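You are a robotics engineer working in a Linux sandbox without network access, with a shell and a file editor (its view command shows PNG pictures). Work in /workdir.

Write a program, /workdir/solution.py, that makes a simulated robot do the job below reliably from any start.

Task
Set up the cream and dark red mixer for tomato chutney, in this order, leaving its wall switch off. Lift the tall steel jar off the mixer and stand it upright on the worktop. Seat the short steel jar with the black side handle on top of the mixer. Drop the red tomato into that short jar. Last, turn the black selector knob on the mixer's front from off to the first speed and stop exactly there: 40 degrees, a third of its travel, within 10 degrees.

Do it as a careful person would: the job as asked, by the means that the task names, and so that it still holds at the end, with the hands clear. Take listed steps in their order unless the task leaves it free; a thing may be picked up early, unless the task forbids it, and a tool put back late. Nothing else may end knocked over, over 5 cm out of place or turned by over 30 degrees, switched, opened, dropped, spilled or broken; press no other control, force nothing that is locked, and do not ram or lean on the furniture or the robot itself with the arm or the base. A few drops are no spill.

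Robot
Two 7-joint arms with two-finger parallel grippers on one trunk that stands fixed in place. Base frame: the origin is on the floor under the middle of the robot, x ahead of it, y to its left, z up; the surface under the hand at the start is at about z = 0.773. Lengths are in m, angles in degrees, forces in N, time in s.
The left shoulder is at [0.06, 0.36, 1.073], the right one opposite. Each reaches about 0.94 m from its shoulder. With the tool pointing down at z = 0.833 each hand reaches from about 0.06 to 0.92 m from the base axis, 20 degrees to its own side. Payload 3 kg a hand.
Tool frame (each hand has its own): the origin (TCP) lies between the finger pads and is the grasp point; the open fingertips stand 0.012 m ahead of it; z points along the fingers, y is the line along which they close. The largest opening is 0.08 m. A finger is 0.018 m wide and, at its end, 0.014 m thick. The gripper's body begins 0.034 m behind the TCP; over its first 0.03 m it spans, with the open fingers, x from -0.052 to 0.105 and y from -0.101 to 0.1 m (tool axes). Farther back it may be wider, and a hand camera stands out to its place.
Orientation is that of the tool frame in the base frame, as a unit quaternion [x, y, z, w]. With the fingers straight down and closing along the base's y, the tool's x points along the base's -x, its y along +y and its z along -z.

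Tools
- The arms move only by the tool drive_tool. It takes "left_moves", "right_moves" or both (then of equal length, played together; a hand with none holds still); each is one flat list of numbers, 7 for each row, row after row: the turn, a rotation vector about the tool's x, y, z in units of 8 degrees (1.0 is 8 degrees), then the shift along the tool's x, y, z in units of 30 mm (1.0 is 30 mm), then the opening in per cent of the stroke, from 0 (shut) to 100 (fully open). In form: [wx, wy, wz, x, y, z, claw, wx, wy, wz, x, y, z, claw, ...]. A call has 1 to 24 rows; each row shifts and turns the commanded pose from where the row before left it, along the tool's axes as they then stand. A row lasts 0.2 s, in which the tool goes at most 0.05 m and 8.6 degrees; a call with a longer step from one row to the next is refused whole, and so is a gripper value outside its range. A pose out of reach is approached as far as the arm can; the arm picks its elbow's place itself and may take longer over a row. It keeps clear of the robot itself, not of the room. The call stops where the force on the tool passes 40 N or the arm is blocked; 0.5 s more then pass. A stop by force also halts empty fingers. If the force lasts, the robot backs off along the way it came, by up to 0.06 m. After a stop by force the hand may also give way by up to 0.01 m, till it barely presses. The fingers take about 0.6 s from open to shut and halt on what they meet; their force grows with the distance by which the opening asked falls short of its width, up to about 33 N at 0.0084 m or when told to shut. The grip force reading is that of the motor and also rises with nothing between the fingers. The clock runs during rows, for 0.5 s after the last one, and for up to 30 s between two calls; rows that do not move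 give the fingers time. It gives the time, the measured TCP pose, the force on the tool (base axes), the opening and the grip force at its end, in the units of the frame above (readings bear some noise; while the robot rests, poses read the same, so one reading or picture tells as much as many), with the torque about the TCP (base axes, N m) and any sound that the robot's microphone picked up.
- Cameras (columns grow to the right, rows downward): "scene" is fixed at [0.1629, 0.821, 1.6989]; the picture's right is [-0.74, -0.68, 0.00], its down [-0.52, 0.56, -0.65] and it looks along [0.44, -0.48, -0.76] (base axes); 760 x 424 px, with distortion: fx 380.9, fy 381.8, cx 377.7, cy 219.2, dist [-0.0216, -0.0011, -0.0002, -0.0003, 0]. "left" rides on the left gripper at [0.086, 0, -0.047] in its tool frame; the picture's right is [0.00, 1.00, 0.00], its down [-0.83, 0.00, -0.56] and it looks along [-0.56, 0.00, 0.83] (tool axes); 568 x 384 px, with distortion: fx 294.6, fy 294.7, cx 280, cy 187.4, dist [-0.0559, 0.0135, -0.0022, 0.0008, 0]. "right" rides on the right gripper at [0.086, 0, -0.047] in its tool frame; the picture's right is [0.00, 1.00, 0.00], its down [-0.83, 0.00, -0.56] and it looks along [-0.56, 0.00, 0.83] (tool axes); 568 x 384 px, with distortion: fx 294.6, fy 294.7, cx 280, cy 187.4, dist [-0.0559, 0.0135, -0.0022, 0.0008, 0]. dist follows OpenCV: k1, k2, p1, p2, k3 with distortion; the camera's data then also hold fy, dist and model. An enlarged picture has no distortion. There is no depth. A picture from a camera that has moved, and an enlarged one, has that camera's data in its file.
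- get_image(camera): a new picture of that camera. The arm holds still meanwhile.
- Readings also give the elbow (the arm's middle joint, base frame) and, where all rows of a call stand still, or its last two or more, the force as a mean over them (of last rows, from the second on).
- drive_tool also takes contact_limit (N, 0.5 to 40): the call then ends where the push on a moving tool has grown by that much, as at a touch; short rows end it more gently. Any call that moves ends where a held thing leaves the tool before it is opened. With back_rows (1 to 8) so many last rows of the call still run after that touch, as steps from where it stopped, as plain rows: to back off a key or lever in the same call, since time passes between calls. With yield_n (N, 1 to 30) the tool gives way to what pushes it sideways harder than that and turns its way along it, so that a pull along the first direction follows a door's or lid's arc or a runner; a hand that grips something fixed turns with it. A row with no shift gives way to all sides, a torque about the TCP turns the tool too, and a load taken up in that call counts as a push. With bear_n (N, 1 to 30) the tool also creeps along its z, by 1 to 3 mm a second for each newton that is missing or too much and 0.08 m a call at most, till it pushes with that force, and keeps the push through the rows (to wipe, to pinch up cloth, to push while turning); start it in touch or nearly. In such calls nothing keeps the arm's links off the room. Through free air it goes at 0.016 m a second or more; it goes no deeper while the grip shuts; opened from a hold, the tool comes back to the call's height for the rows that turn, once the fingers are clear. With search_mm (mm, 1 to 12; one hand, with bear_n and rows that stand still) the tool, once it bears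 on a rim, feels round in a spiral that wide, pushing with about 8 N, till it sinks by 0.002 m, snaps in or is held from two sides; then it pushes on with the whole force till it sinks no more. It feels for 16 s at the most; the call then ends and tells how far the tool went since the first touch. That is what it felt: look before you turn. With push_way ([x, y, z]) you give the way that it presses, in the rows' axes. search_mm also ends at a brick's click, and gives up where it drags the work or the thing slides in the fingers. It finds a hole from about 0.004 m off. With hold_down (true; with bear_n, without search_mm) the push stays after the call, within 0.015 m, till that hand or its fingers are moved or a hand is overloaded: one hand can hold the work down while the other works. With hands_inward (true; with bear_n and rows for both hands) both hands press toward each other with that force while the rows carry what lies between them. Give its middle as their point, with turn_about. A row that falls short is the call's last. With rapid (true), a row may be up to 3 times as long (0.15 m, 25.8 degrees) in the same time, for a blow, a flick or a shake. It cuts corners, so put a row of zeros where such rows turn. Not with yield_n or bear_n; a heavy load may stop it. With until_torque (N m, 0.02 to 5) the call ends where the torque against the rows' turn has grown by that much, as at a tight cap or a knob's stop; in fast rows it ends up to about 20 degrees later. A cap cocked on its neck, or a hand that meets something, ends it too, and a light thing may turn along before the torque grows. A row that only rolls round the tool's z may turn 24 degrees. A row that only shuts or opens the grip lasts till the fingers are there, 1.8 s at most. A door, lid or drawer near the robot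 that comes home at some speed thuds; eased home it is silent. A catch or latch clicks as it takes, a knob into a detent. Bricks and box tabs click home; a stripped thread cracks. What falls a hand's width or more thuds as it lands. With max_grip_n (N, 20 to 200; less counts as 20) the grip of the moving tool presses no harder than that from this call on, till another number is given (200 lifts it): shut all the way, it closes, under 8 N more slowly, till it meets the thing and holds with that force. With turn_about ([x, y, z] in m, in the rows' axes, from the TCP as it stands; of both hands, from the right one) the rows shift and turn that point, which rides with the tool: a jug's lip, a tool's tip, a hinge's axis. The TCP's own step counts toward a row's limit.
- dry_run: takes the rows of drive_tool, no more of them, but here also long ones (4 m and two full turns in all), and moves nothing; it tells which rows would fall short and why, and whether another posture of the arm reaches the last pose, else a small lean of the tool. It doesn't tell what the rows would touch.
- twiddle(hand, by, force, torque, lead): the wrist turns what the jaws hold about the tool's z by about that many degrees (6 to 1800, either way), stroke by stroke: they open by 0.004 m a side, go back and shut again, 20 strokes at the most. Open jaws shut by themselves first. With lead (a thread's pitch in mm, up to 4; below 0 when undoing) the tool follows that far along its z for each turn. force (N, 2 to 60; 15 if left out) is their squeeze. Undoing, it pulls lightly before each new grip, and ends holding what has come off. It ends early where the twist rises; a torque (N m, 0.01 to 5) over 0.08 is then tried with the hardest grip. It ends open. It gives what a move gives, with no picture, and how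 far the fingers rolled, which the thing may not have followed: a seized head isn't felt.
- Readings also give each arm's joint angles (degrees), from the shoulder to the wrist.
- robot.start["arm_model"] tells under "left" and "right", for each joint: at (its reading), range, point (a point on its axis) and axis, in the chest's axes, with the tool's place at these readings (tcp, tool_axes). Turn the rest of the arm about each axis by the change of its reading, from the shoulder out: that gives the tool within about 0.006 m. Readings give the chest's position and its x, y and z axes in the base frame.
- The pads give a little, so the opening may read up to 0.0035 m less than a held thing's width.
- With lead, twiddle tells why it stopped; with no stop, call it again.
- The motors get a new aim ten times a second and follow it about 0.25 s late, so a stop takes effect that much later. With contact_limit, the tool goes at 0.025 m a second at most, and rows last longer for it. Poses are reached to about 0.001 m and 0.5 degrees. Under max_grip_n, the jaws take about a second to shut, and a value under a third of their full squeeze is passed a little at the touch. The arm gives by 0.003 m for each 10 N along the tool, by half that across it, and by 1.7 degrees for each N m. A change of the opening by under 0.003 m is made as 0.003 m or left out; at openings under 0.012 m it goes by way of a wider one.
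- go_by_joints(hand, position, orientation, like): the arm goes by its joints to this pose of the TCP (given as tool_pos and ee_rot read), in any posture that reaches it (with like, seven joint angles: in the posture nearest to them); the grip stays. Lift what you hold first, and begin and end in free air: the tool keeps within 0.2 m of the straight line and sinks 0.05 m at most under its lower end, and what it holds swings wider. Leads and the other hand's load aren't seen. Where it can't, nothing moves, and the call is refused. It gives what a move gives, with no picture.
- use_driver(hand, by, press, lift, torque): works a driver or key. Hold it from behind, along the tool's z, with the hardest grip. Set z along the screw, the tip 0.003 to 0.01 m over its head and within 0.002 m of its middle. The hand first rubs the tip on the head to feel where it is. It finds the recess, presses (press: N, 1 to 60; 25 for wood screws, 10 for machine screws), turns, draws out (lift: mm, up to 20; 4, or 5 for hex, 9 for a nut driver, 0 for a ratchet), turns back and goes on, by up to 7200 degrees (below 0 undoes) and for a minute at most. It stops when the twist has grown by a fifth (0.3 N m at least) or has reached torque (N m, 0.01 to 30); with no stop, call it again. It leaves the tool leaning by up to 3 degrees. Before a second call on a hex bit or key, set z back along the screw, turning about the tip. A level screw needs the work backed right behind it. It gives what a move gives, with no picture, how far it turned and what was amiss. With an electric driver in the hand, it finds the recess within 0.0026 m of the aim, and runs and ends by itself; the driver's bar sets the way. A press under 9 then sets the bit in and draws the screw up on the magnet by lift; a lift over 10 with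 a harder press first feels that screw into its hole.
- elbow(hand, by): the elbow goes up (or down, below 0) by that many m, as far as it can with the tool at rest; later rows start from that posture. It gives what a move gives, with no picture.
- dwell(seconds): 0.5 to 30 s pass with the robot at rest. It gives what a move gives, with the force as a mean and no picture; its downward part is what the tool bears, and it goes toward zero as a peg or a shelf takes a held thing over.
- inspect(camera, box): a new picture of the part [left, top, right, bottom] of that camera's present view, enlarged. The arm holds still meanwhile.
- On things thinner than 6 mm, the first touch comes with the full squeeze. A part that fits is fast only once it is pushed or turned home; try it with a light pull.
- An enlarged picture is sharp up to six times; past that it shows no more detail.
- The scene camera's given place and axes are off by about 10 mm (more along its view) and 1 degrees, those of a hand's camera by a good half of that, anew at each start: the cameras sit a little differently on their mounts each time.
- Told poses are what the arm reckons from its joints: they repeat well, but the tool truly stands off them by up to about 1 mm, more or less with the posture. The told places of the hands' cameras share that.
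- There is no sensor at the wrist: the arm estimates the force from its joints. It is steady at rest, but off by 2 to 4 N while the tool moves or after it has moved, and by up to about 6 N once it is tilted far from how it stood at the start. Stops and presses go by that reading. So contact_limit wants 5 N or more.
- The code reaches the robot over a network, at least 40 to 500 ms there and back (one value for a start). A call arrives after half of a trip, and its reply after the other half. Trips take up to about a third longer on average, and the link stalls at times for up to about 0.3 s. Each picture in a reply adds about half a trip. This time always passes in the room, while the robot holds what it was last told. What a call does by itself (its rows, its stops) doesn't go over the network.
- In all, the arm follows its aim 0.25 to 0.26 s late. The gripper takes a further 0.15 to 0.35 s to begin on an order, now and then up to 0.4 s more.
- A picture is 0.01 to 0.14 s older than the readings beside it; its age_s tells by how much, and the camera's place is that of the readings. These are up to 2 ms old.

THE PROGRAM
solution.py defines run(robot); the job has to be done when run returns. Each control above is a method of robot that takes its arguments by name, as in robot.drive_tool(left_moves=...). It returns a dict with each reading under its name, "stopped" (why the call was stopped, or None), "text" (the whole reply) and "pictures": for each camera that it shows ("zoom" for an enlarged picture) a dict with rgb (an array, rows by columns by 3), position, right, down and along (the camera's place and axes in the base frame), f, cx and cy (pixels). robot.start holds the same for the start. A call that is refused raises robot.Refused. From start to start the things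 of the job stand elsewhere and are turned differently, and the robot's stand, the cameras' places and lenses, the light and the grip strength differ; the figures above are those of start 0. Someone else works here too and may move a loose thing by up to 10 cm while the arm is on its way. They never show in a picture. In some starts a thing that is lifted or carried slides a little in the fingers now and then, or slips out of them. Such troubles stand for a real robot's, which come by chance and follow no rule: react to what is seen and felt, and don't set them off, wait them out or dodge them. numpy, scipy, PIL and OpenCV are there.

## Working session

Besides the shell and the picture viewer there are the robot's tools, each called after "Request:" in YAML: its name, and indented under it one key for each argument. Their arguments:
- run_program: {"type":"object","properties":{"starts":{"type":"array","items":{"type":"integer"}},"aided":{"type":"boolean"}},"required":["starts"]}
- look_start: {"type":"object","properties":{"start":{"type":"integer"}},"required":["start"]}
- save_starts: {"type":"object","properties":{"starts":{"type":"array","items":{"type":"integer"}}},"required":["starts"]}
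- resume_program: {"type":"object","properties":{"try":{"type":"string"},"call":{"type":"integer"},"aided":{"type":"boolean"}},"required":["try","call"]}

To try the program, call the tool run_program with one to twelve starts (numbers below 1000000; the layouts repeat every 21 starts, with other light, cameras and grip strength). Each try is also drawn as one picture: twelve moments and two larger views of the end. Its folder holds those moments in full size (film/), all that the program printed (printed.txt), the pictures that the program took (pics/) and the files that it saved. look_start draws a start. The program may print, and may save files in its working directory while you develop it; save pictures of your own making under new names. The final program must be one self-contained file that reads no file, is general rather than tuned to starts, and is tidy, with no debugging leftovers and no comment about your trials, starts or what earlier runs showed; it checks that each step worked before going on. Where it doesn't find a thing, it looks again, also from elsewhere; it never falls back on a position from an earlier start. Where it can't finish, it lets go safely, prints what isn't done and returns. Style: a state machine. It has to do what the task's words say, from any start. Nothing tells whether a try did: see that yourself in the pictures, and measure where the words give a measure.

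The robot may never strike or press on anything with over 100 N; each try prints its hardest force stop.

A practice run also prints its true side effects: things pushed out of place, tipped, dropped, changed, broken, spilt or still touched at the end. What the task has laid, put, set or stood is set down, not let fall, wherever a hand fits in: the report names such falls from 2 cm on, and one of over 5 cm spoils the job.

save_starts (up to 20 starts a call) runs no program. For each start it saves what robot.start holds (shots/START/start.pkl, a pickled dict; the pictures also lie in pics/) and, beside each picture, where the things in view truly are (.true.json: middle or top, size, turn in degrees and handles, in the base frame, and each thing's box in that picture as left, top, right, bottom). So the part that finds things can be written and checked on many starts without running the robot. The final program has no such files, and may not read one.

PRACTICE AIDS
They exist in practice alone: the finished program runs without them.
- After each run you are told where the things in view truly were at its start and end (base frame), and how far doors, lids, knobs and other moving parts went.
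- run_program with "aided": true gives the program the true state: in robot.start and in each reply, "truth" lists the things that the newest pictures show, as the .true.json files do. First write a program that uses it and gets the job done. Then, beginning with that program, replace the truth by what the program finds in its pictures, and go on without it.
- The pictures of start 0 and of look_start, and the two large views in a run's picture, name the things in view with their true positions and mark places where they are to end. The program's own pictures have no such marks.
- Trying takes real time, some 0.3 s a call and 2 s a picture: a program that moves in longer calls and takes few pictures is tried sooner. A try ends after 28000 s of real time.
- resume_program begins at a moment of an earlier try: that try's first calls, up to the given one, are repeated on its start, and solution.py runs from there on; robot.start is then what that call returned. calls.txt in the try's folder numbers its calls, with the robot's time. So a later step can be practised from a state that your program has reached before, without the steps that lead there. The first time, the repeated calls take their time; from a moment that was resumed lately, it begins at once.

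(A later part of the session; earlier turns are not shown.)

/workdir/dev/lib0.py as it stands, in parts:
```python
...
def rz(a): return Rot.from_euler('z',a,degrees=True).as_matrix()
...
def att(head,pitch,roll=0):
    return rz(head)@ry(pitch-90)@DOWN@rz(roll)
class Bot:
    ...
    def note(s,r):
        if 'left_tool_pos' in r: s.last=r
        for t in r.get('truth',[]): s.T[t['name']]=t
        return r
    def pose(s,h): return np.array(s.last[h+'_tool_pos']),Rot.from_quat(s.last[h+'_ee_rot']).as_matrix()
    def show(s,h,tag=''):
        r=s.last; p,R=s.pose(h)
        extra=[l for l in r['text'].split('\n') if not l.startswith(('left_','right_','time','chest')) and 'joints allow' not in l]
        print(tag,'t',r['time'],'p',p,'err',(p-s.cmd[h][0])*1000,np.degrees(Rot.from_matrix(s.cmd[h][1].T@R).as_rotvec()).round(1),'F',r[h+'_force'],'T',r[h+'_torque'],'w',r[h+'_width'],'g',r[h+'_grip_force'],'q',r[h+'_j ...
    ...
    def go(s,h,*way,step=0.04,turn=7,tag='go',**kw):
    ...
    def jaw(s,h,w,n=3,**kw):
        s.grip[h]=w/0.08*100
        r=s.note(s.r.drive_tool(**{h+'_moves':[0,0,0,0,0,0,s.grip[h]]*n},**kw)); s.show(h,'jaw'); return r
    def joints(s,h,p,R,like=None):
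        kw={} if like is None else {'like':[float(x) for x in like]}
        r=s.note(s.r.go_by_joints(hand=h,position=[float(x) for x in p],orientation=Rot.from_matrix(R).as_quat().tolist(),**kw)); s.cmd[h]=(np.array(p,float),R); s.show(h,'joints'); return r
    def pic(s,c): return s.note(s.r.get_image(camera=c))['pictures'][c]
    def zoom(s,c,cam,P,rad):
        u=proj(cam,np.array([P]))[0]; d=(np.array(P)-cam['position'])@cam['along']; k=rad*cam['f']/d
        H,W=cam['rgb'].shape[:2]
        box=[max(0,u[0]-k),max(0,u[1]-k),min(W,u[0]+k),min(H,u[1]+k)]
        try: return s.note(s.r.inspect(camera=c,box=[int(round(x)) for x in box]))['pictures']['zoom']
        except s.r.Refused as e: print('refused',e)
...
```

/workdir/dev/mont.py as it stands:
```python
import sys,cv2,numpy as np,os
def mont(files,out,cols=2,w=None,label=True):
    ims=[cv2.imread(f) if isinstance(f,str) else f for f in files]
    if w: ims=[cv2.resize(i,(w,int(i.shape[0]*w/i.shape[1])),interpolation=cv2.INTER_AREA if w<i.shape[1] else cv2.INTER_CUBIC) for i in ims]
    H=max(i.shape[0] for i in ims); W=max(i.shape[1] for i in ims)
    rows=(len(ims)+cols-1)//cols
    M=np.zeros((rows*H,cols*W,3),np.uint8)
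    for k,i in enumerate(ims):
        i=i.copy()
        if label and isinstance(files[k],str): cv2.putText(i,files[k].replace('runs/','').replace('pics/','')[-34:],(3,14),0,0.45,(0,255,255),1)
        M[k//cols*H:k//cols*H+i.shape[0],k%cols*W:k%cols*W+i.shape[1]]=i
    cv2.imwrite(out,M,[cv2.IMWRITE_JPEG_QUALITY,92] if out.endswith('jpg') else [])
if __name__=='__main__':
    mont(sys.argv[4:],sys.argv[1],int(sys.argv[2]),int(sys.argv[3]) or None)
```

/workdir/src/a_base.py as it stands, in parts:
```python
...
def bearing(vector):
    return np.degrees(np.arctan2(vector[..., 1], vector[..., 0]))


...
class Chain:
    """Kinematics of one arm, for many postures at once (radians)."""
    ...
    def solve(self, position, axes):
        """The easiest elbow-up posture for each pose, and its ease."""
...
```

```bash
cd /workdir && head -n 24 runs/009_start4/printed.txt | cut -c1-260; ls runs/009_start4/pics/*.png | wc -l; python3 dev/mont.py view/a.jpg 4 400 $(ls runs/009_start4/pics/*.png | tail -n 16)
```

```text
go t 68.7 p [ 0.8859 -0.4032  1.0717] err [ 0.5324 -2.9003 23.4   ] [-0.9  0.7 -0.5] F [0.4, -0.8, 6.0] T [-0.25, 0.31, -0.02] w 0.0025 g 43.0 q [139.1, -56.2, -117.3, 69.4, -56.4, 51.8, -159.0] stopped in row 1 (right hand): the force on the tool passed its l
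    {'name': 'small mixer jar', 'centre': [0.894, -0.334, 1.003], 'size': [0.156, 0.103, 0.105], 'yaw': 71.0, 'tilt': 5, 'foot_top_z': [0.943, 1.063]}
go t 70.2 p [ 0.8858 -0.4032  1.0717] err [ 0.4324 -2.9003 63.4   ] [ 0.2 -0.1  0.2] F [0.0, -0.1, 0.7] T [-0.19, 0.07, 0.15] w 0.0025 g 43.2 q [139.0, -56.4, -117.0, 69.4, -56.4, 52.0, -159.1] stopped in row 3 (right hand): the force on the tool changed by as
    {'name': 'small mixer jar', 'centre': [0.894, -0.334, 1.003], 'size': [0.156, 0.103, 0.105], 'yaw': 71.0, 'tilt': 5, 'foot_top_z': [0.943, 1.063]}
jaw t 72.2 p [ 0.8859 -0.4029  1.0719] err [0.1 0.3 0.2] [0. 0. 0.] F [1.1, 1.4, 1.5] T [-0.06, 0.12, 0.0] w 0.0297 g 0.9 q [139.0, -56.4, -117.0, 69.3, -56.4, 52.0, -159.1] None ['stops so far: 1, the hardest at 49 N']
go t 73.2 p [ 0.8849 -0.4002  1.1119] err [-0.4676  0.0997 -1.4   ] [-0.  -0.1  0. ] F [0.0, -0.7, 2.7] T [-0.13, 0.09, -0.01] w 0.0295 g 0.2 q [140.0, -54.9, -115.0, 65.8, -55.0, 56.5, -160.5] None ['stops so far: 1, the hardest at 49 N']
jaw t 75.2 p [ 0.8851 -0.4     1.1126] err [-0.2676  0.2997 -0.7   ] [0. 0. 0.] F [0.3, -0.9, 2.4] T [-0.1, 0.16, 0.06] w 0.0796 g 0.0 q [139.9, -54.9, -115.0, 65.8, -55.0, 56.5, -160.5] None ['stops so far: 1, the hardest at 49 N']
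go t 76.4 p [ 0.8252 -0.3521  1.1525] err [-0.0004  0.4094 -0.8   ] [-0.3  0.3  0. ] F [1.2, -0.5, 1.4] T [0.02, 0.36, 0.31] w 0.0796 g 0.1 q [125.7, -38.3, -112.5, 94.5, -65.0, 32.5, -141.0] None ['stops so far: 1, the hardest at 49 N']
    {'name': 'small mixer jar', 'centre': [0.896, -0.327, 0.991], 'size': [0.156, 0.103, 0.105], 'yaw': 71.0, 'tilt': 16, 'foot_top_z': [0.918, 1.064]}
go t 78.6 p [ 0.5844 -0.3526  1.1527] err [-0.8018  0.7472 -0.6   ] [-0.3  0.5 -0.3] F [1.0, -0.4, 0.9] T [0.18, 0.19, -0.03] w 0.0796 g 0.0 q [71.9, -38.8, -59.7, 128.4, -45.1, 58.6, -148.1] None ['stops so far: 1, the hardest at 49 N']
[8.2198]
joints t 81.6 p [ 0.4639 -0.4176  0.9409] err [-0.1  0.4 -0.1] [0.3 0.3 0.1] F [1.5, -0.2, 2.5] T [0.06, 0.42, 0.14] w 0.0796 g 0.1 q [-3.0, -15.7, -4.5, 166.1, 9.8, 9.7, -197.0] None ['stops so far: 1, the hardest at 49 N']
go t 84.9 p [ 0.4637 -0.4179  0.7953] err [-0.3  0.1  0.3] [-0.1  0.  -0.2] F [-0.3, -0.3, 3.1] T [-0.09, 0.02, 0.09] w 0.0796 g 0.1 q [144.4, -21.3, -150.2, 161.5, 20.3, -21.4, -209.9] None ['stops so far: 1, the hardest at 49 N']
jaw t 89.4 p [ 0.4636 -0.4182  0.7955] err [-0.4 -0.2  0.5] [-0.1  0.  -0.2] F [-0.9, -0.5, 2.4] T [0.06, 0.07, 0.03] w 0.047 g 17.6 q [144.3, -21.2, -150.1, 161.5, 20.3, -21.4, -209.8] None ['stops so far: 1, the hardest at 49 N']
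go t 93.6 p [ 0.4633 -0.4175  1.1512] err [-0.7  0.5  0.2] [0.2 0.  0.2] F [0.8, 0.7, 0.1] T [-0.06, 0.21, -0.05] w 0.0457 g 18.3 q [38.3, -51.2, -38.9, 146.8, -36.6, 59.9, -159.7] None ['stops so far: 1, the hardest at 49 N']
go t 97.9 p [ 0.8849 -0.3519  1.1027] err [-0.3  0.4 -0.6] [0.1 0.  0.2] F [-0.6, 0.6, 0.9] T [-0.22, 0.17, -0.04] w 0.0457 g 18.6 q [23.5, 52.0, -46.3, 52.5, 39.1, 67.0, -192.4] None ['stops so far: 1, the hardest at 49 N']
go t 99.0 p [ 0.8851 -0.3522  1.0508] err [-0.1  0.1 -2.5] [ 0.1 -0.1  0.1] F [1.2, 0.0, -0.8] T [0.09, -0.05, 0.05] w 0.0457 g 18.1 q [26.5, 53.3, -47.1, 59.7, 41.8, 60.9, -195.1] None ['stops so far: 1, the hardest at 49 N']
    {'name': 'small mixer jar', 'centre': [0.894, -0.332, 0.986], 'size': [0.156, 0.103, 0.105], 'yaw': 60.0, 'tilt': 0, 'foot_top_z': [0.933, 1.038]}
    {'name': 'ripe tomato', 'centre': [0.886, -0.351, 1.049], 'size': [0.052, 0.052, 0.046], 'yaw': -173.0, 'tilt': 19, 'foot_top_z': [1.015, 1.082]}
go t 102.5 p [ 0.8847 -0.3523  1.0223] err [-0.5  0.  29. ] [-0.   0.   0.2] F [1.3, 1.1, 3.3] T [-0.08, 0.26, 0.02] w 0.0454 g 16.4 q [26.7, 54.0, -45.5, 62.5, 42.0, 57.4, -195.8] stopped in row 13 (right hand): the force on the tool changed by as much as was
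    {'name': 'small mixer jar', 'centre': [0.894, -0.331, 0.986], 'size': [0.156, 0.103, 0.105], 'yaw': 60.0, 'tilt': 0, 'foot_top_z': [0.933, 1.038]}
    {'name': 'ripe tomato', 'centre': [0.886, -0.352, 1.017], 'size': [0.052, 0.052, 0.046], 'yaw': -174.0, 'tilt': 19, 'foot_top_z': [0.984, 1.051]}
jaw t 109.3 p [ 0.8856 -0.3525  1.031 ] err [ 0.9 -0.2  8.7] [-0.1  0.  -0. ] F [4.0, 0.6, 13.1] T [-0.17, 0.34, 0.03] w 0.0599 g 0.0 q [26.5, 53.8, -45.8, 61.5, 41.6, 58.2, -195.5] None ['stops so far: 1, the hardest at 49 N']
go t 111.5 p [ 0.8257 -0.3517  1.152 ] err [ 0.4996  0.8094 -1.3   ] [-0.2 -0.2 -0.2] F [-0.5, 1.5, -2.1] T [-0.17, 0.29, -0.14] w 0.0628 g 0.2 q [42.5, 26.5, -46.9, 97.1, 39.9, 22.3, -205.1] None ['stops so far: 1, the hardest at 49 N']
18
```

View /workdir/view/a.jpg

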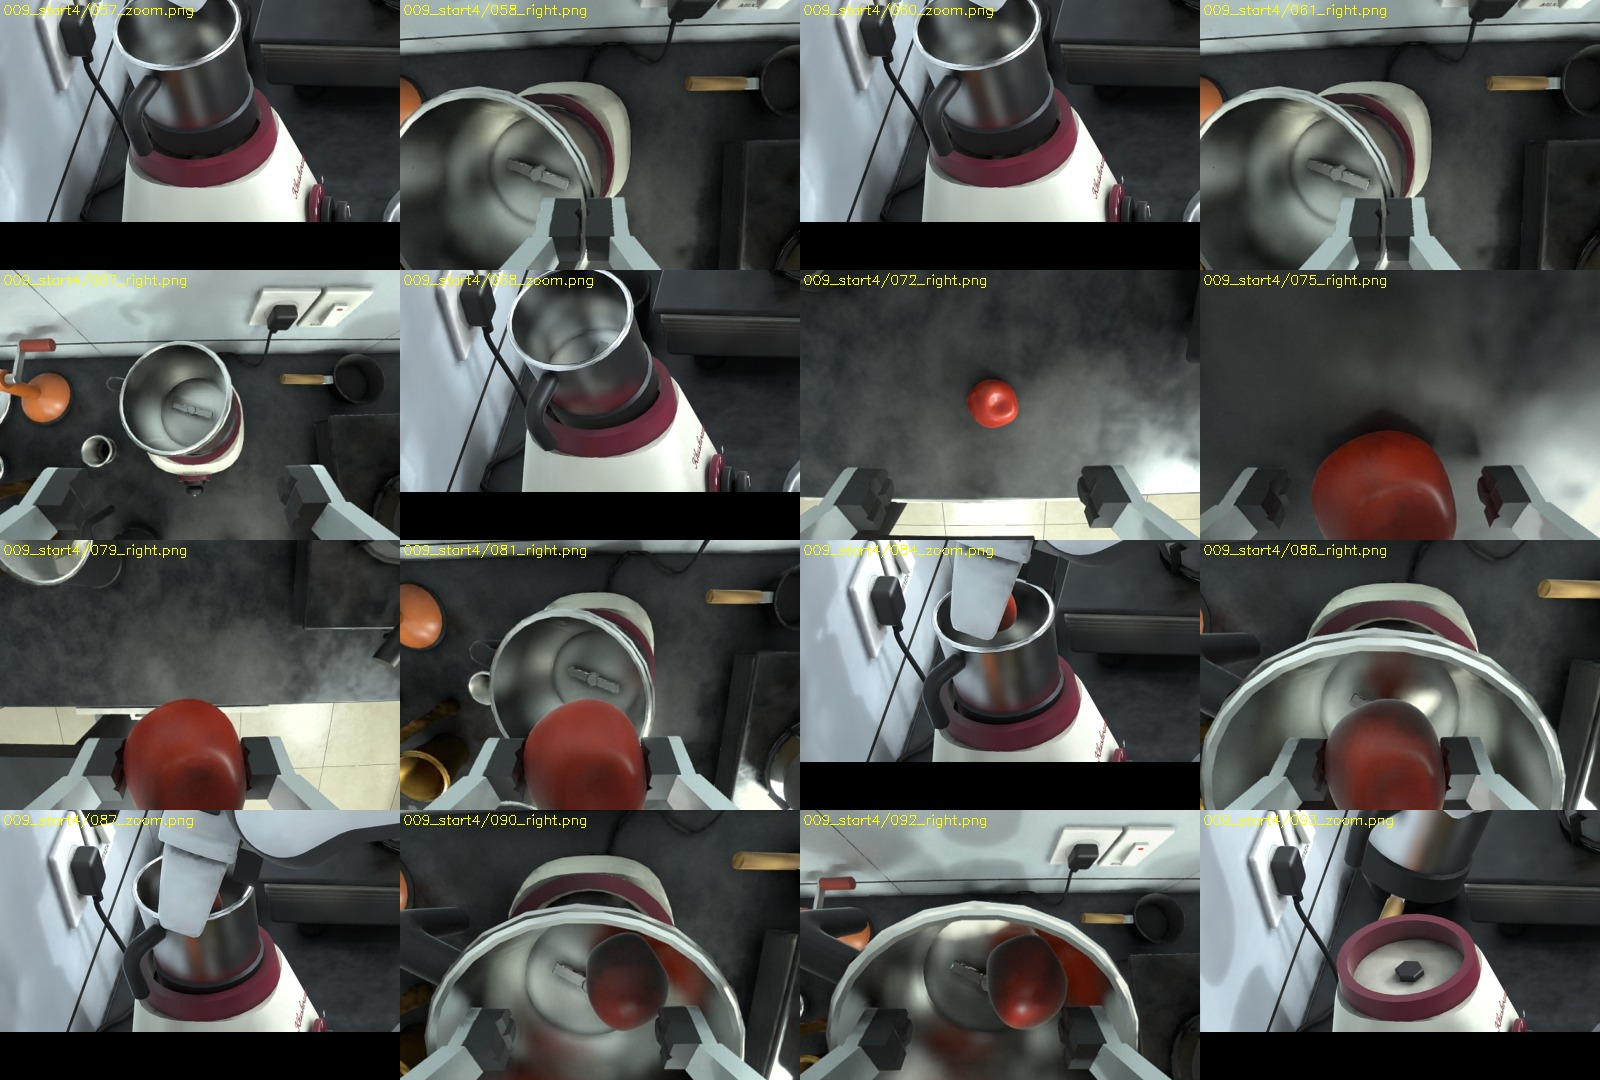

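```bash
cd /workdir && sed -n '42,80p' runs/009_start4/calls.txt | tr '\n' ';'; cat > solution.py <<'EOF'
def run(robot):
    print(robot.start['right_width'], robot.start['right_grip_force'])
EOF
```

```text
42 67.6 s get_image;43 68.7 s drive_tool;44 68.8 s inspect;45 68.9 s get_image;46 70.2 s drive_tool;47 70.4 s inspect;48 70.5 s get_image;49 72.2 s drive_tool;50 73.2 s drive_tool;51 75.2 s drive_tool;52 76.4 s drive_tool;53 76.5 s get_image;54 76.7 s inspect;55 78.6 s drive_tool;56 81.6 s go_by_joints;57 81.7 s get_image;58 84.9 s drive_tool;59 85.0 s get_image;60 89.4 s drive_tool;61 93.6 s drive_tool;62 93.8 s get_image;63 97.9 s drive_tool;64 98.0 s get_image;65 99.0 s drive_tool;66 99.2 s inspect;67 102.5 s drive_tool;68 102.6 s get_image;69 102.8 s inspect;70 109.3 s drive_tool;71 109.4 s get_image;72 111.5 s drive_tool;73 111.6 s get_image;74 111.7 s inspect;75 113.4 s drive_tool;
```

Request:
resume_program:
  try: "009_start4"
  call: 61

```text
start 4: the program ran to its end; ended at 91 s after 0 calls; force stops 1, the hardest at 49 N; side effects: none; picture: runs/010_start4/film.png
truly, at the start (base frame, m): tall mixer jar middle [0.91, -0.352, 1.018], turned 0.0 degrees; main worktop top [0.683, 0.447, 0.773], turned 0.0 degrees; small mixer jar middle [0.472, -0.108, 0.826], turned 104.0 degrees; mixer jar seat top [0.885, -0.352, 0.933], turned 0.0 degrees; ripe tomato middle [0.464, -0.418, 0.791], turned -169.0 degrees; mixer speed knob middle [0.774, -0.353, 0.841], turned to 0.0 degrees (shut 0.0, open 120.0); puri press lid middle [0.701, 0.12, 0.897], turned to 110.0 degrees (shut 0.0, open 110.0); tall mixer jar lid middle [0.885, -0.352, 1.125], turned 0.0 degrees; pressure cooker lid middle [0.63, -0.7, 1.069], turned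 150.0 degrees; brass mortar middle [0.664, -0.023, 0.816], turned 0.0 degrees; small mixer jar lid middle [0.484, 0.146, 0.794], turned 0.0 degrees; pressure cooker middle [0.64, -0.706, 0.97], turned 150.0 degrees
truly, at the end (base frame, m): tall mixer jar middle [0.657, -0.225, 0.858], turned 20.0 degrees; main worktop top [0.683, 0.447, 0.773], turned 0.0 degrees; small mixer jar middle [0.896, -0.327, 0.991], turned 71.0 degrees; ripe tomato middle [0.46, -0.482, 0.798], turned 144.0 degrees; mixer speed knob middle [0.774, -0.353, 0.841], turned to 0.0 degrees (shut 0.0, open 120.0); top ladle drawer middle [0.451, -0.354, 0.619], slid to 0.051 (shut 0.0, open 0.43); tall mixer jar lid middle [0.634, -0.234, 0.965], turned 20.0 degrees; large burner knob middle [0.495, -0.797, 0.831], turned to 0.0 degrees (shut 0.0, open 160.0); pressure cooker middle [0.64, -0.706, 0.97], turned 150.0 degrees; pressure cooker lid middle [0.63, -0.7, 1.069], turned 150.0 degrees; mixer grinder middle [0.885, -0.352, 0.864], turned -90.0 degrees; brass mortar middle [0.664, -0.023, 0.816], turned 0.0 degrees; peppercorn cup middle [0.836, -0.173, 0.811], turned 6.0 degrees
truly, parts that move: mixer speed knob turns from 0 (shut) to 120 (open) degrees: 0 at the start, 0 to 0 on the way, 0 at the end; puri press lid turns from 0 (shut) to 110 (open) degrees: 110 at the start, 110 to 110 on the way, 110 at the end; mixer wall switch turns from -11 (shut) to 11 (open) degrees: -11 at the start, -11 to -11 on the way, -11 at the end; top ladle drawer slides from 0 (shut) to 430 (open) mm: 51 at the start, 51 to 51 on the way, 51 at the end; large burner knob turns from 0 (shut) to 160 (open) degrees: 0 at the start, 0 to 0 on the way, 0 at the end; middle ladle drawer slides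 from 0 (shut) to 430 (open) mm: 75.9 at the start, 75.9 to 75.9 on the way, 75.9 at the end
0.0398 0.1
```

```bash
cd /workdir && cat > dev/e6.py <<'EOF'
import sys
def run(robot):
    sys.stdout=open('log.txt','w',buffering=1)
    b=Bot(robot); Z=np.array([0,0,1.]); t=np.array(b.T['ripe tomato']['centre'])
    h='right' if t[1]>-0.05 else 'left'; K=Chain(robot.start,h); B=bearing(t-K.shoulder)
    def to(p,R):
        q,e=K.solve(p[None],R[None]); print(e); b.joints(h,p,R,like=np.degrees(q[0]))
    to(t+0.35*Z,att(B,85,0)); b.go(h,(t+0.12*Z,None)); b.pic(h); t=np.array(b.T['ripe tomato']['centre'])
    b.go(h,(t+0.08*Z,None),(t+0.004*Z,None),step=0.02); b.jaw(h,0,1,max_grip_n=20);  b.jaw(h,0,3)
    b.go(h,(t+0.1*Z,None),step=0.02); b.note(robot.dwell(seconds=10)); b.show(h); b.pic(h)
    b.go(h,(t+0.006*Z,None),step=0.01); b.jaw(h,0.08); b.go(h,(t+0.2*Z,None)); b.pic(h)
EOF
cat dev/lib0.py src/a_base.py dev/e6.py > solution.py
```

```text
(no output)
```

Request:
run_program:
  starts: [0,22]
  aided: true

```text
start 0: the program ran to its end; ended at 30 s after 13 calls; force stops 0; side effects: none; picture: runs/011_start0/film.png
truly, at the start (base frame, m): tall mixer jar middle [0.861, -0.07, 1.018], turned 7.0 degrees; main worktop top [0.545, 0.698, 0.773], turned 7.0 degrees; small mixer jar middle [0.64, -0.106, 0.826], turned 91.0 degrees; ripe tomato middle [0.448, 0.106, 0.791], turned -83.0 degrees; mixer speed knob middle [0.726, -0.086, 0.841], turned to 0.0 degrees (shut 0.0, open 120.0); kadhi ladle middle [0.908, 0.379, 1.248], turned -83.0 degrees; tall mixer jar lid middle [0.837, -0.073, 1.125], turned 7.0 degrees; flour sieve middle [0.893, 0.495, 1.303], turned -83.0 degrees; pressure cooker lid middle [0.622, -0.447, 1.069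], turned 157.0 degrees; puri press lid middle [0.6, 0.375, 0.897], turned to 110.0 degrees (shut 0.0, open 110.0); brass pestle middle [0.692, 0.212, 0.861], turned 7.0 degrees; coconut scraper crank middle [0.878, 0.314, 0.913], turned to -0.4 degrees (shut 0.0, open 360.0); pressure cooker middle [0.633, -0.452, 0.97], turned 157.0 degrees; bhaji masher middle [0.878, 0.611, 1.256], turned -83.0 degrees; brass mortar middle [0.58, 0.229, 0.816], turned 7.0 degrees; peeled chikoo middle [0.688, 0.349, 0.796], turned 4.0 degrees
truly, at the end (base frame, m): tall mixer jar middle [0.861, -0.07, 1.018], turned 7.0 degrees; main worktop top [0.545, 0.698, 0.773], turned 7.0 degrees; small mixer jar middle [0.64, -0.106, 0.826], turned 91.0 degrees; ripe tomato middle [0.45, 0.106, 0.791], turned -84.0 degrees; mixer speed knob middle [0.726, -0.086, 0.841], turned to 0.0 degrees (shut 0.0, open 120.0); brass mortar middle [0.58, 0.229, 0.816], turned 7.0 degrees; kadhi ladle middle [0.908, 0.379, 1.248], turned -83.0 degrees; brass pestle middle [0.692, 0.212, 0.861], turned 7.0 degrees; puri press lid middle [0.6, 0.375, 0.897], turned to 110.0 degrees (shut 0.0, open 110.0); flour sieve middle [0.893, 0.495, 1.303], turned -83.0 degrees; small mixer jar lid middle [0.381, 0.377, 0.794], turned 7.0 degrees; peppercorn cup middle [0.767, 0.1, 0.811], turned 12.0 degrees; peeled chikoo middle [0.688, 0.349, 0.796], turned 4.0 degrees; coconut scraper crank middle [0.878, 0.314, 0.913], turned to -0.4 degrees (shut 0.0, open 360.0); small steel bowl middle [0.696, 0.355, 0.788], turned 94.0 degrees; tall mixer jar lid middle [0.837, -0.073, 1.125], turned 7.0 degrees
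truly, parts that move: mixer speed knob turns from 0 (shut) to 120 (open) degrees: 0 at the start, 0 to 0 on the way, 0 at the end; puri press lid turns from 0 (shut) to 110 (open) degrees: 110 at the start, 110 to 110 on the way, 110 at the end; coconut scraper crank turns from 0 (shut) to 360 (open) degrees: -0.4 at the start, -0.4 to -0.4 on the way, -0.4 at the end; top ladle drawer slides from 0 (shut) to 430 (open) mm: 31.4 at the start, 31.4 to 31.4 on the way, 31.4 at the end

start 22: the program crashed; ended at 0 s after 1 calls; force stops 0; side effects: none; picture: runs/011_start22/film.png
truly, at the start (base frame, m): tall mixer jar middle [0.841, -0.077, 1.015], turned -3.0 degrees; main worktop top [0.663, 0.735, 0.77], turned -3.0 degrees; small mixer jar middle [0.481, 0.034, 0.822], turned 24.0 degrees; ripe tomato middle [0.407, -0.101, 0.788], turned 14.0 degrees; mixer speed knob middle [0.705, -0.069, 0.837], turned to 0.0 degrees (shut 0.0, open 120.0); tall mixer jar lid middle [0.817, -0.075, 1.121], turned -3.0 degrees; pressure cooker lid middle [0.541, -0.407, 1.065], turned 147.0 degrees; pressure cooker middle [0.551, -0.413, 0.967], turned 147.0 degrees; puri press lid middle [0.661, 0.407, 0.893], turned to 110.0 degrees (shut 0.0, open 110.0); kadhi ladle middle [0.965, 0.357, 1.244], turned -93.0 degrees
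truly, at the end (base frame, m): tall mixer jar middle [0.841, -0.077, 1.015], turned -3.0 degrees; main worktop top [0.663, 0.735, 0.77], turned -3.0 degrees; small mixer jar middle [0.481, 0.034, 0.822], turned 24.0 degrees; ripe tomato middle [0.407, -0.101, 0.788], turned 14.0 degrees; mixer speed knob middle [0.705, -0.069, 0.837], turned to 0.0 degrees (shut 0.0, open 120.0); tall mixer jar lid middle [0.817, -0.075, 1.121], turned -3.0 degrees; pressure cooker lid middle [0.541, -0.407, 1.065], turned 147.0 degrees; pressure cooker middle [0.551, -0.413, 0.967], turned 147.0 degrees; puri press lid middle [0.661, 0.407, 0.893], turned to 110.0 degrees (shut 0.0, open 110.0); kadhi ladle middle [0.965, 0.357, 1.244], turned -93.0 degrees
truly, parts that move: mixer speed knob turns from 0 (shut) to 120 (open) degrees: 0 at the start, 0 to 0 on the way, 0 at the end; puri press lid turns from 0 (shut) to 110 (open) degrees: 110 at the start, 110 to 110 on the way, 110 at the end
Traceback (most recent call last):
  File "solution.py", line 211, in run
    to(t+0.35*Z,att(B,85,0)); b.go(h,(t+0.12*Z,None)); b.pic(h); t=np.array(b.T['ripe tomato']['centre'])
    ~~^^^^^^^^^^^^^^^^^^^^^^
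  File "solution.py", line 210, in to
    q,e=K.solve(p[None],R[None]); print(e); b.joints(h,p,R,like=np.degrees(q[0]))
                                            ~~~~~~~~^^^^^^^^^^^^^^^^^^^^^^^^^^^^^
  File "solution.py", line 51, in joints
    r=s.note(s.r.go_by_joints(hand=h,position=[float(x) for x in p],orientation=Rot.from_matrix(R).as_quat().tolist(),**kw)); s.cmd[h]=(np.array(p,float),R); s.show(h,'joints'); return r
             ~~~~~~~~~~~~~~~~^^^^^^^^^^^^^^^^^^^^^^^^^^^^^^^^^^^^^^^^^^^^^^^^^^^^^^^^^^^^^^^^^^^^^^^^^^^^^^^^^^^^^^^^^^^^^^
Refused: it found no way there; nothing moved
```

```bash
cd /workdir && cat runs/011_start0/log.txt | cut -c1-200; cat > dev/e6.py <<'EOF'
import sys
def run(robot):
    sys.stdout=open('log.txt','w',buffering=1)
    b=Bot(robot); Z=np.array([0,0,1.]); t=np.array(b.T['ripe tomato']['centre'])
    h='right'; K=Chain(robot.start,h); B=bearing(t-K.shoulder)
    def to(p,R):
        q,e=K.solve(p[None],R[None]); print(e); b.joints(h,p,R,like=np.degrees(q[0]))
    to(t+0.35*Z,att(B,85,0)); b.go(h,(t+0.12*Z,None)); b.pic(h); t=np.array(b.T['ripe tomato']['centre'])
    b.go(h,(t+0.08*Z,None),(t+0.004*Z,None),step=0.02); b.jaw(h,0,1,max_grip_n=20);  b.jaw(h,0,3)
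    sj=b.T['small mixer jar']; c=np.array(sj['centre'])-rz(sj['yaw'])@[0.0265,0,0.0525]
    b.go(h,(t+0.2*Z,None),(c+0.2*Z,att(20,80,0)),(c+0.13*Z,None),step=0.02); b.pic(h)
    b.go(h,(c+0.105*Z,None),step=0.003,contact_limit=6); b.pic(h); print(b.T['ripe tomato'])
    b.jaw(h,b.last[h+'_width']+0.009); b.pic(h); print(b.T['ripe tomato']); b.go(h,(c+0.2*Z,None),step=0.02); b.pic(h); print(b.T['ripe tomato'])
EOF
cat dev/lib0.py src/a_base.py dev/e6.py > solution.py
```

```text
[66.8766]
joints t 2.0 p [0.4478 0.1063 1.1405] err [-0.2  0.3 -0.5] [0.2 0.2 0. ] F [0.9, 2.2, -1.4] T [-0.14, 0.19, 0.07] w 0.08 g 0.0 q [44.5, 5.2, 6.0, 103.0, -0.9, 67.0, 0.6] None []
go t 3.9 p [0.4482 0.1067 0.9109] err [ 0.2  0.7 -0.1] [0.  0.1 0. ] F [-1.5, -0.3, -1.1] T [0.04, -0.16, 0.12] w 0.08 g 0.1 q [48.8, 19.9, 1.5, 118.5, -0.8, 36.6, 0.6] None []
go t 6.5 p [0.4482 0.1054 0.7948] err [ 0.2 -0.6 -0.2] [0.  0.1 0. ] F [0.4, 0.9, -0.3] T [-0.02, 0.13, 0.03] w 0.08 g 0.0 q [48.6, 33.6, 1.5, 117.6, -1.9, 23.8, 1.3] None []
jaw t 8.7 p [0.4477 0.1058 0.7949] err [-0.3 -0.2 -0.1] [0.  0.1 0. ] F [0.6, 1.2, -1.0] T [-0.04, 0.19, 0.02] w 0.0496 g 16.2 q [48.7, 33.6, 1.4, 117.7, -1.9, 23.7, 1.4] None []
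jaw t 10.1 p [0.4474 0.1059 0.7948] err [-0.6 -0.1 -0.2] [0.  0.1 0. ] F [0.9, 0.9, -0.2] T [-0.03, 0.2, 0.0] w 0.0467 g 19.3 q [48.7, 33.6, 1.4, 117.7, -1.9, 23.7, 1.4] None []
go t 12.5 p [0.4482 0.1058 0.8904] err [ 0.2 -0.2 -0.6] [-0.  -0.1  0. ] F [-0.5, 2.4, -0.8] T [-0.23, -0.02, -0.03] w 0.0454 g 17.6 q [47.8, 22.0, 2.4, 119.1, -1.6, 33.8, 1.1] None []
 t 23.2 p [0.4482 0.1058 0.8903] err [ 0.2 -0.2 -0.7] [-0.  -0.1  0. ] F [-0.5, 2.2, -0.8] T [-0.21, -0.05, -0.03] w 0.0454 g 17.4 q [47.8, 22.0, 2.4, 119.1, -1.6, 33.8, 1.1] None []
go t 26.4 p [0.448  0.1059 0.7965] err [ 0.  -0.1 -0.5] [ 0.  -0.2  0. ] F [-1.3, -0.8, -1.2] T [0.02, -0.07, 0.14] w 0.0454 g 17.5 q [48.0, 33.4, 2.1, 117.8, -2.8, 23.7, 2.0] None []
jaw t 28.1 p [0.448  0.1058 0.7966] err [ 0.  -0.2 -0.4] [-0.  -0.1  0. ] F [-1.4, -0.9, -0.5] T [0.05, -0.08, 0.15] w 0.08 g 0.0 q [48.0, 33.4, 2.1, 117.8, -2.8, 23.7, 2.0] None []
go t 29.9 p [0.4485 0.1068 0.9911] err [0.5 0.8 0.1] [ 0.  -0.2  0. ] F [0.5, -0.5, -0.6] T [0.08, 0.12, 0.08] w 0.08 g 0.0 q [46.1, 12.5, 4.3, 116.0, -1.3, 46.4, 1.0] None []
```

Request:
run_program:
  starts: [0]
  aided: true

```text
start 0: the program ran to its end; ended at 25 s after 15 calls; force stops 0; side effects: ripe tomato broken; picture: runs/012_start0/film.png
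truly, at the start (base frame, m): tall mixer jar middle [0.861, -0.07, 1.018], turned 7.0 degrees; main worktop top [0.545, 0.698, 0.773], turned 7.0 degrees; small mixer jar middle [0.64, -0.106, 0.826], turned 91.0 degrees; ripe tomato middle [0.448, 0.106, 0.791], turned -83.0 degrees; mixer speed knob middle [0.726, -0.086, 0.841], turned to 0.0 degrees (shut 0.0, open 120.0); kadhi ladle middle [0.908, 0.379, 1.248], turned -83.0 degrees; tall mixer jar lid middle [0.837, -0.073, 1.125], turned 7.0 degrees; flour sieve middle [0.893, 0.495, 1.303], turned -83.0 degrees; pressure cooker lid middle [0.622, -0.447, 1.069], turned 157.0 degrees; puri press lid middle [0.6, 0.375, 0.897], turned to 110.0 degrees (shut 0.0, open 110.0); brass pestle middle [0.692, 0.212, 0.861], turned 7.0 degrees; coconut scraper crank middle [0.878, 0.314, 0.913], turned to -0.4 degrees (shut 0.0, open 360.0); pressure cooker middle [0.633, -0.452, 0.97], turned 157.0 degrees; bhaji masher middle [0.878, 0.611, 1.256], turned -83.0 degrees; brass mortar middle [0.58, 0.229, 0.816], turned 7.0 degrees; peeled chikoo middle [0.688, 0.349, 0.796], turned 4.0 degrees
truly, at the end (base frame, m): tall mixer jar middle [0.861, -0.07, 1.018], turned 7.0 degrees; main worktop top [0.545, 0.698, 0.773], turned 7.0 degrees; small mixer jar middle [0.641, -0.105, 0.826], turned 91.0 degrees; ripe tomato middle [0.662, -0.126, 0.83], turned 110.0 degrees; mixer speed knob middle [0.726, -0.086, 0.841], turned to 0.0 degrees (shut 0.0, open 120.0); mixer grinder middle [0.837, -0.073, 0.864], turned -83.0 degrees; tall mixer jar lid middle [0.837, -0.073, 1.125], turned 7.0 degrees; kadhi ladle middle [0.908, 0.379, 1.248], turned -83.0 degrees; peppercorn cup middle [0.767, 0.1, 0.811], turned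 12.0 degrees; pressure cooker middle [0.633, -0.452, 0.97], turned 157.0 degrees; flour sieve middle [0.893, 0.495, 1.303], turned -83.0 degrees; puri press lid middle [0.6, 0.375, 0.897], turned to 110.0 degrees (shut 0.0, open 110.0); mixer grinder plug middle [1.01, -0.193, 0.948], turned -83.0 degrees; brass pestle middle [0.692, 0.212, 0.861], turned 7.0 degrees; mixer grinder cord middle [0.986, -0.152, 0.809]; mixer wall switch middle [1.013, -0.273, 0.952], turned to -11.0 degrees (shut -11.0, open 11.0)
truly, parts that move: mixer speed knob turns from 0 (shut) to 120 (open) degrees: 0 at the start, 0 to 0 on the way, 0 at the end; puri press lid turns from 0 (shut) to 110 (open) degrees: 110 at the start, 110 to 110 on the way, 110 at the end; coconut scraper crank turns from 0 (shut) to 360 (open) degrees: -0.4 at the start, -0.4 to -0.4 on the way, -0.4 at the end; top ladle drawer slides from 0 (shut) to 430 (open) mm: 31.4 at the start, 31.4 to 31.4 on the way, 31.4 at the end; mixer wall switch turns from -11 (shut) to 11 (open) degrees: -11 at the start, -11 to -11 on the way, -11 at the end
```

```bash
cd /workdir && cat runs/012_start0/log.txt | cut -c1-200
```

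```text
[66.8766]
joints t 2.0 p [0.4478 0.1063 1.1405] err [-0.2  0.3 -0.5] [0.2 0.2 0. ] F [0.9, 2.2, -1.4] T [-0.14, 0.19, 0.07] w 0.08 g 0.0 q [44.5, 5.2, 6.0, 103.0, -0.9, 67.0, 0.6] None []
go t 3.9 p [0.4482 0.1067 0.9109] err [ 0.2  0.7 -0.1] [0.  0.1 0. ] F [-1.5, -0.3, -1.1] T [0.04, -0.16, 0.12] w 0.08 g 0.1 q [48.8, 19.9, 1.5, 118.5, -0.8, 36.6, 0.6] None []
go t 6.5 p [0.4477 0.1063 0.7956] err [-0.3  0.3  0.6] [0.  0.1 0. ] F [0.4, 0.9, -0.3] T [-0.02, 0.11, 0.02] w 0.08 g 0.0 q [48.7, 33.6, 1.5, 117.6, -1.9, 23.9, 1.4] None []
jaw t 8.7 p [0.4476 0.1061 0.7954] err [-0.4  0.1  0.4] [0.  0.1 0. ] F [0.4, 0.7, -0.3] T [-0.01, 0.13, 0.01] w 0.0496 g 16.4 q [48.7, 33.6, 1.5, 117.7, -1.9, 23.8, 1.4] None []
jaw t 10.1 p [0.4475 0.1061 0.7953] err [-0.5  0.1  0.3] [0.  0.1 0. ] F [0.6, 0.6, -0.3] T [0.0, 0.11, 0.03] w 0.0464 g 18.8 q [48.7, 33.6, 1.4, 117.7, -1.9, 23.8, 1.4] None []
go t 17.6 p [ 0.6407 -0.1327  0.9041] err [ 0.2375 -0.204   0.6   ] [-0.  -0.  -0.3] F [-0.1, 0.3, -1.7] T [-0.01, 0.05, 0.17] w 0.0451 g 17.1 q [31.5, 22.0, -10.1, 118.8, 6.9, 29.7, -3.6] None []
go t 20.6 p [ 0.6405 -0.1322  0.8793] err [0.0375 0.296  0.8   ] [-0.  -0.  -0.3] F [0.5, 0.3, -2.4] T [0.05, 0.07, 0.06] w 0.0451 g 17.4 q [31.0, 24.7, -9.4, 118.9, 7.8, 26.9, -4.2] None []
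{'name': 'ripe tomato', 'centre': [0.64, -0.132, 0.875], 'size': [0.052, 0.052, 0.046], 'yaw': -113.0, 'tilt': 17, 'foot_top_z': [0.843, 0.907]}
jaw t 22.6 p [ 0.6405 -0.1322  0.8791] err [0.0375 0.296  0.6   ] [ 0.  -0.   0.1] F [0.1, 0.1, -1.5] T [0.07, 0.02, 0.1] w 0.0541 g 0.0 q [31.1, 24.8, -9.5, 118.9, 7.7, 26.9, -3.6] None []
{'name': 'ripe tomato', 'centre': [0.662, -0.126, 0.83], 'size': [0.052, 0.052, 0.046], 'yaw': 110.0, 'tilt': 126, 'foot_top_z': [0.787, 0.873]}
go t 24.8 p [ 0.6399 -0.1327  0.9742] err [-0.5625 -0.204   0.7   ] [0.  0.1 0.1] F [-0.9, 0.3, -2.9] T [0.05, -0.06, 0.04] w 0.0541 g 0.0 q [32.1, 14.8, -11.0, 117.3, 4.0, 38.2, -1.1] None []
{'name': 'ripe tomato', 'centre': [0.662, -0.126, 0.83], 'size': [0.052, 0.052, 0.046], 'yaw': 110.0, 'tilt': 126, 'foot_top_z': [0.787, 0.873]}
```

```bash
cd /workdir && cat runs/012_start0/calls.txt | tr '\n' ';'; cat > dev/e7.py <<'EOF'
import sys
def run(robot):
    sys.stdout=open('log.txt','w',buffering=1)
    b=Bot(robot); Z=np.array([0,0,1.]); h='right'; b.pic('scene'); t=np.array(b.T['ripe tomato']['centre'])
    b.go(h,(t+0.08*Z,None),(t+0.009*Z,None),step=0.02); b.jaw(h,0,1,max_grip_n=20);  b.jaw(h,0,3)
    sj=b.T['small mixer jar']; c=np.array(sj['centre'])-rz(sj['yaw'])@[0.0265,0,0.0525]
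    b.go(h,(t+0.2*Z,None),(c+0.2*Z,att(20,90,0)),(c+0.12*Z,None),step=0.02); sc=b.pic('scene')
    b.go(h,(c+0.06*Z,None),step=0.003,contact_limit=6); b.pic(h); print(b.T['ripe tomato'],c)
    b.zoom('scene',sc,c+0.1*Z,0.08)
    p,R=b.pose(h); b.go(h,(p+0.003*Z,None))
    w=b.last[h+'_width']
    for k in (1,2,3):
        b.jaw(h,w+0.003*k,2); b.pic(h); print(b.T['ripe tomato'])
        if b.T['ripe tomato']['centre'][2]<c[2]+0.065: break
    b.go(h,(c+0.2*Z,None),step=0.02); b.pic(h); print(b.T['ripe tomato'])
EOF
cat dev/lib0.py src/a_base.py dev/e7.py > solution.py
```

```text
1 2.0 s go_by_joints;2 3.9 s drive_tool;3 4.2 s get_image;4 6.5 s drive_tool;5 8.7 s drive_tool;6 10.1 s drive_tool;7 15.7 s drive_tool;8 17.6 s drive_tool;9 17.9 s get_image;10 20.6 s drive_tool;11 20.9 s get_image;12 22.6 s drive_tool;13 22.9 s get_image;14 24.8 s drive_tool;15 25.0 s get_image;
```

Request:
resume_program:
  try: "012_start0"
  call: 3
  aided: true

```text
start 0: the program ran to its end; ended at 29 s after 15 calls; force stops 0; side effects: ripe tomato broken; ripe tomato is still touched; dry jar is still touched; picture: runs/013_start0/film.png
truly, at the start (base frame, m): tall mixer jar middle [0.861, -0.07, 1.018], turned 7.0 degrees; main worktop top [0.545, 0.698, 0.773], turned 7.0 degrees; small mixer jar middle [0.64, -0.106, 0.826], turned 91.0 degrees; ripe tomato middle [0.448, 0.106, 0.791], turned -83.0 degrees; mixer speed knob middle [0.726, -0.086, 0.841], turned to 0.0 degrees (shut 0.0, open 120.0); kadhi ladle middle [0.908, 0.379, 1.248], turned -83.0 degrees; tall mixer jar lid middle [0.837, -0.073, 1.125], turned 7.0 degrees; flour sieve middle [0.893, 0.495, 1.303], turned -83.0 degrees; pressure cooker lid middle [0.622, -0.447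, 1.069], turned 157.0 degrees; puri press lid middle [0.6, 0.375, 0.897], turned to 110.0 degrees (shut 0.0, open 110.0); brass pestle middle [0.692, 0.212, 0.861], turned 7.0 degrees; coconut scraper crank middle [0.878, 0.314, 0.913], turned to -0.4 degrees (shut 0.0, open 360.0); pressure cooker middle [0.633, -0.452, 0.97], turned 157.0 degrees; bhaji masher middle [0.878, 0.611, 1.256], turned -83.0 degrees; brass mortar middle [0.58, 0.229, 0.816], turned 7.0 degrees; peeled chikoo middle [0.688, 0.349, 0.796], turned 4.0 degrees
truly, at the end (base frame, m): tall mixer jar middle [0.861, -0.07, 1.018], turned 7.0 degrees; main worktop top [0.545, 0.698, 0.773], turned 7.0 degrees; small mixer jar middle [0.641, -0.108, 0.951], turned 92.0 degrees; ripe tomato middle [0.639, -0.132, 0.964], turned -112.0 degrees; mixer speed knob middle [0.726, -0.086, 0.841], turned to 0.0 degrees (shut 0.0, open 120.0); mixer grinder middle [0.837, -0.073, 0.864], turned -83.0 degrees; tall mixer jar lid middle [0.837, -0.073, 1.125], turned 7.0 degrees; kadhi ladle middle [0.908, 0.379, 1.248], turned -83.0 degrees; peppercorn cup middle [0.767, 0.1, 0.811], turned 12.0 degrees; pressure cooker middle [0.633, -0.452, 0.97], turned 157.0 degrees; flour sieve middle [0.893, 0.495, 1.303], turned -83.0 degrees; puri press lid middle [0.6, 0.375, 0.897], turned to 110.0 degrees (shut 0.0, open 110.0); brass pestle middle [0.692, 0.212, 0.861], turned 7.0 degrees; coconut scraper crank middle [0.878, 0.314, 0.913], turned to -0.4 degrees (shut 0.0, open 360.0); brass mortar middle [0.58, 0.229, 0.816], turned 7.0 degrees; top ladle drawer middle [0.425, -0.121, 0.619], slid to 0.0314 (shut 0.0, open 0.43)
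truly, parts that move: mixer speed knob turns from 0 (shut) to 120 (open) degrees: 0 at the start, 0 to 0 on the way, 0 at the end; puri press lid turns from 0 (shut) to 110 (open) degrees: 110 at the start, 110 to 110 on the way, 110 at the end; coconut scraper crank turns from 0 (shut) to 360 (open) degrees: -0.4 at the start, -0.4 to -0.4 on the way, -0.4 at the end; top ladle drawer slides from 0 (shut) to 430 (open) mm: 31.4 at the start, 31.4 to 31.4 on the way, 31.4 at the end
```

```bash
cd /workdir && cat runs/013_start0/log.txt | cut -c1-200;  python3 dev/mont.py view/a.jpg 3 450 $(ls runs/013_start0/pics/*.png | grep -v scene| tail -n 6)
```

```text
go t 6.9 p [0.4481 0.1059 0.7995] err [ 0.1 -0.1 -0.5] [-0.   0.1  0. ] F [-1.5, 0.7, -0.1] T [-0.1, -0.15, 0.04] w 0.08 g 0.1 q [48.6, 33.0, 1.5, 117.7, -1.8, 24.3, 1.3] None []
jaw t 8.9 p [0.448  0.1058 0.7995] err [ 0.  -0.2 -0.5] [0. 0. 0.] F [-1.3, 0.9, -0.3] T [-0.1, -0.1, 0.05] w 0.0502 g 17.7 q [48.6, 33.0, 1.5, 117.8, -1.8, 24.3, 1.2] None []
jaw t 10.2 p [0.4481 0.1058 0.7995] err [ 0.1 -0.2 -0.5] [-0.2  0.2  0. ] F [-1.3, 0.5, 1.1] T [-0.1, -0.09, 0.06] w 0.047 g 17.5 q [48.6, 33.0, 1.5, 117.8, -1.8, 24.3, 1.2] None []
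go t 17.8 p [ 0.641  -0.1322  0.8927] err [ 0.5375  0.296  -0.8   ] [-0.1 -0.  -0.2] F [-1.3, -0.5, -1.6] T [0.04, -0.03, 0.22] w 0.0454 g 18.0 q [30.6, 26.2, -9.8, 110.6, 6.4, 43.7, -3.0] None []
go t 22.6 p [ 0.6403 -0.133   0.8444] err [-0.1625 -0.504  10.9   ] [-0.  -0.  -0.2] F [-0.5, 1.6, -1.9] T [-0.14, 0.11, 0.11] w 0.0451 g 18.3 q [29.8, 31.2, -8.8, 110.8, 7.3, 38.5, -3.6] stopped in r
{'name': 'ripe tomato', 'centre': [0.639, -0.133, 0.836], 'size': [0.052, 0.052, 0.046], 'yaw': -112.0, 'tilt': 27, 'foot_top_z': [0.799, 0.873]} [ 0.6405 -0.1325  0.7735]
go t 24.4 p [ 0.6404 -0.1328  0.8472] err [ 0.1  0.2 -0.2] [0. 0. 0.] F [-0.2, 1.3, -2.2] T [-0.12, 0.03, -0.03] w 0.0448 g 18.3 q [29.9, 30.9, -8.8, 110.9, 7.2, 38.8, -3.6] None []
jaw t 26.0 p [ 0.6403 -0.1327  0.8468] err [ 0.   0.3 -0.6] [-0.2 -0.   0.4] F [-0.3, 1.7, -2.5] T [-0.05, 0.05, 0.02] w 0.0458 g 0.1 q [29.8, 30.9, -8.8, 110.9, 7.4, 38.8, -3.3] None []
{'name': 'ripe tomato', 'centre': [0.639, -0.133, 0.838], 'size': [0.052, 0.052, 0.046], 'yaw': -112.0, 'tilt': 27, 'foot_top_z': [0.801, 0.875]}
go t 28.6 p [ 0.6406 -0.132   0.9721] err [ 0.1375  0.496  -1.4   ] [-0.   0.1  0.4] F [0.0, 1.3, -5.6] T [-0.22, 0.18, 0.02] w 0.0458 g 0.1 q [30.6, 19.1, -9.9, 108.4, 4.0, 53.0, -0.9] None []
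{'name': 'ripe tomato', 'centre': [0.639, -0.132, 0.964], 'size': [0.052, 0.052, 0.046], 'yaw': -112.0, 'tilt': 27, 'foot_top_z': [0.927, 1.0]}
```

View /workdir/view/a.jpg

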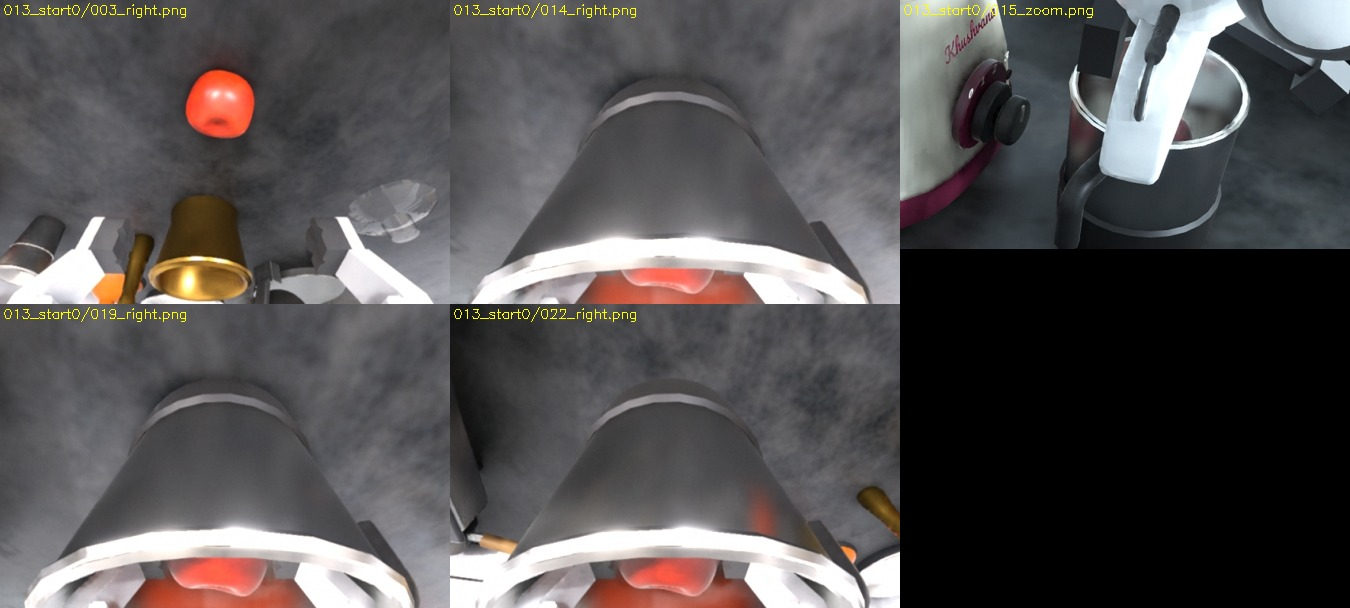

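```bash
cd /workdir && cat > solution.py <<'EOF'
def run(robot):
    print(robot.start.get('right_width'))
EOF
```

```text
(no output)
```

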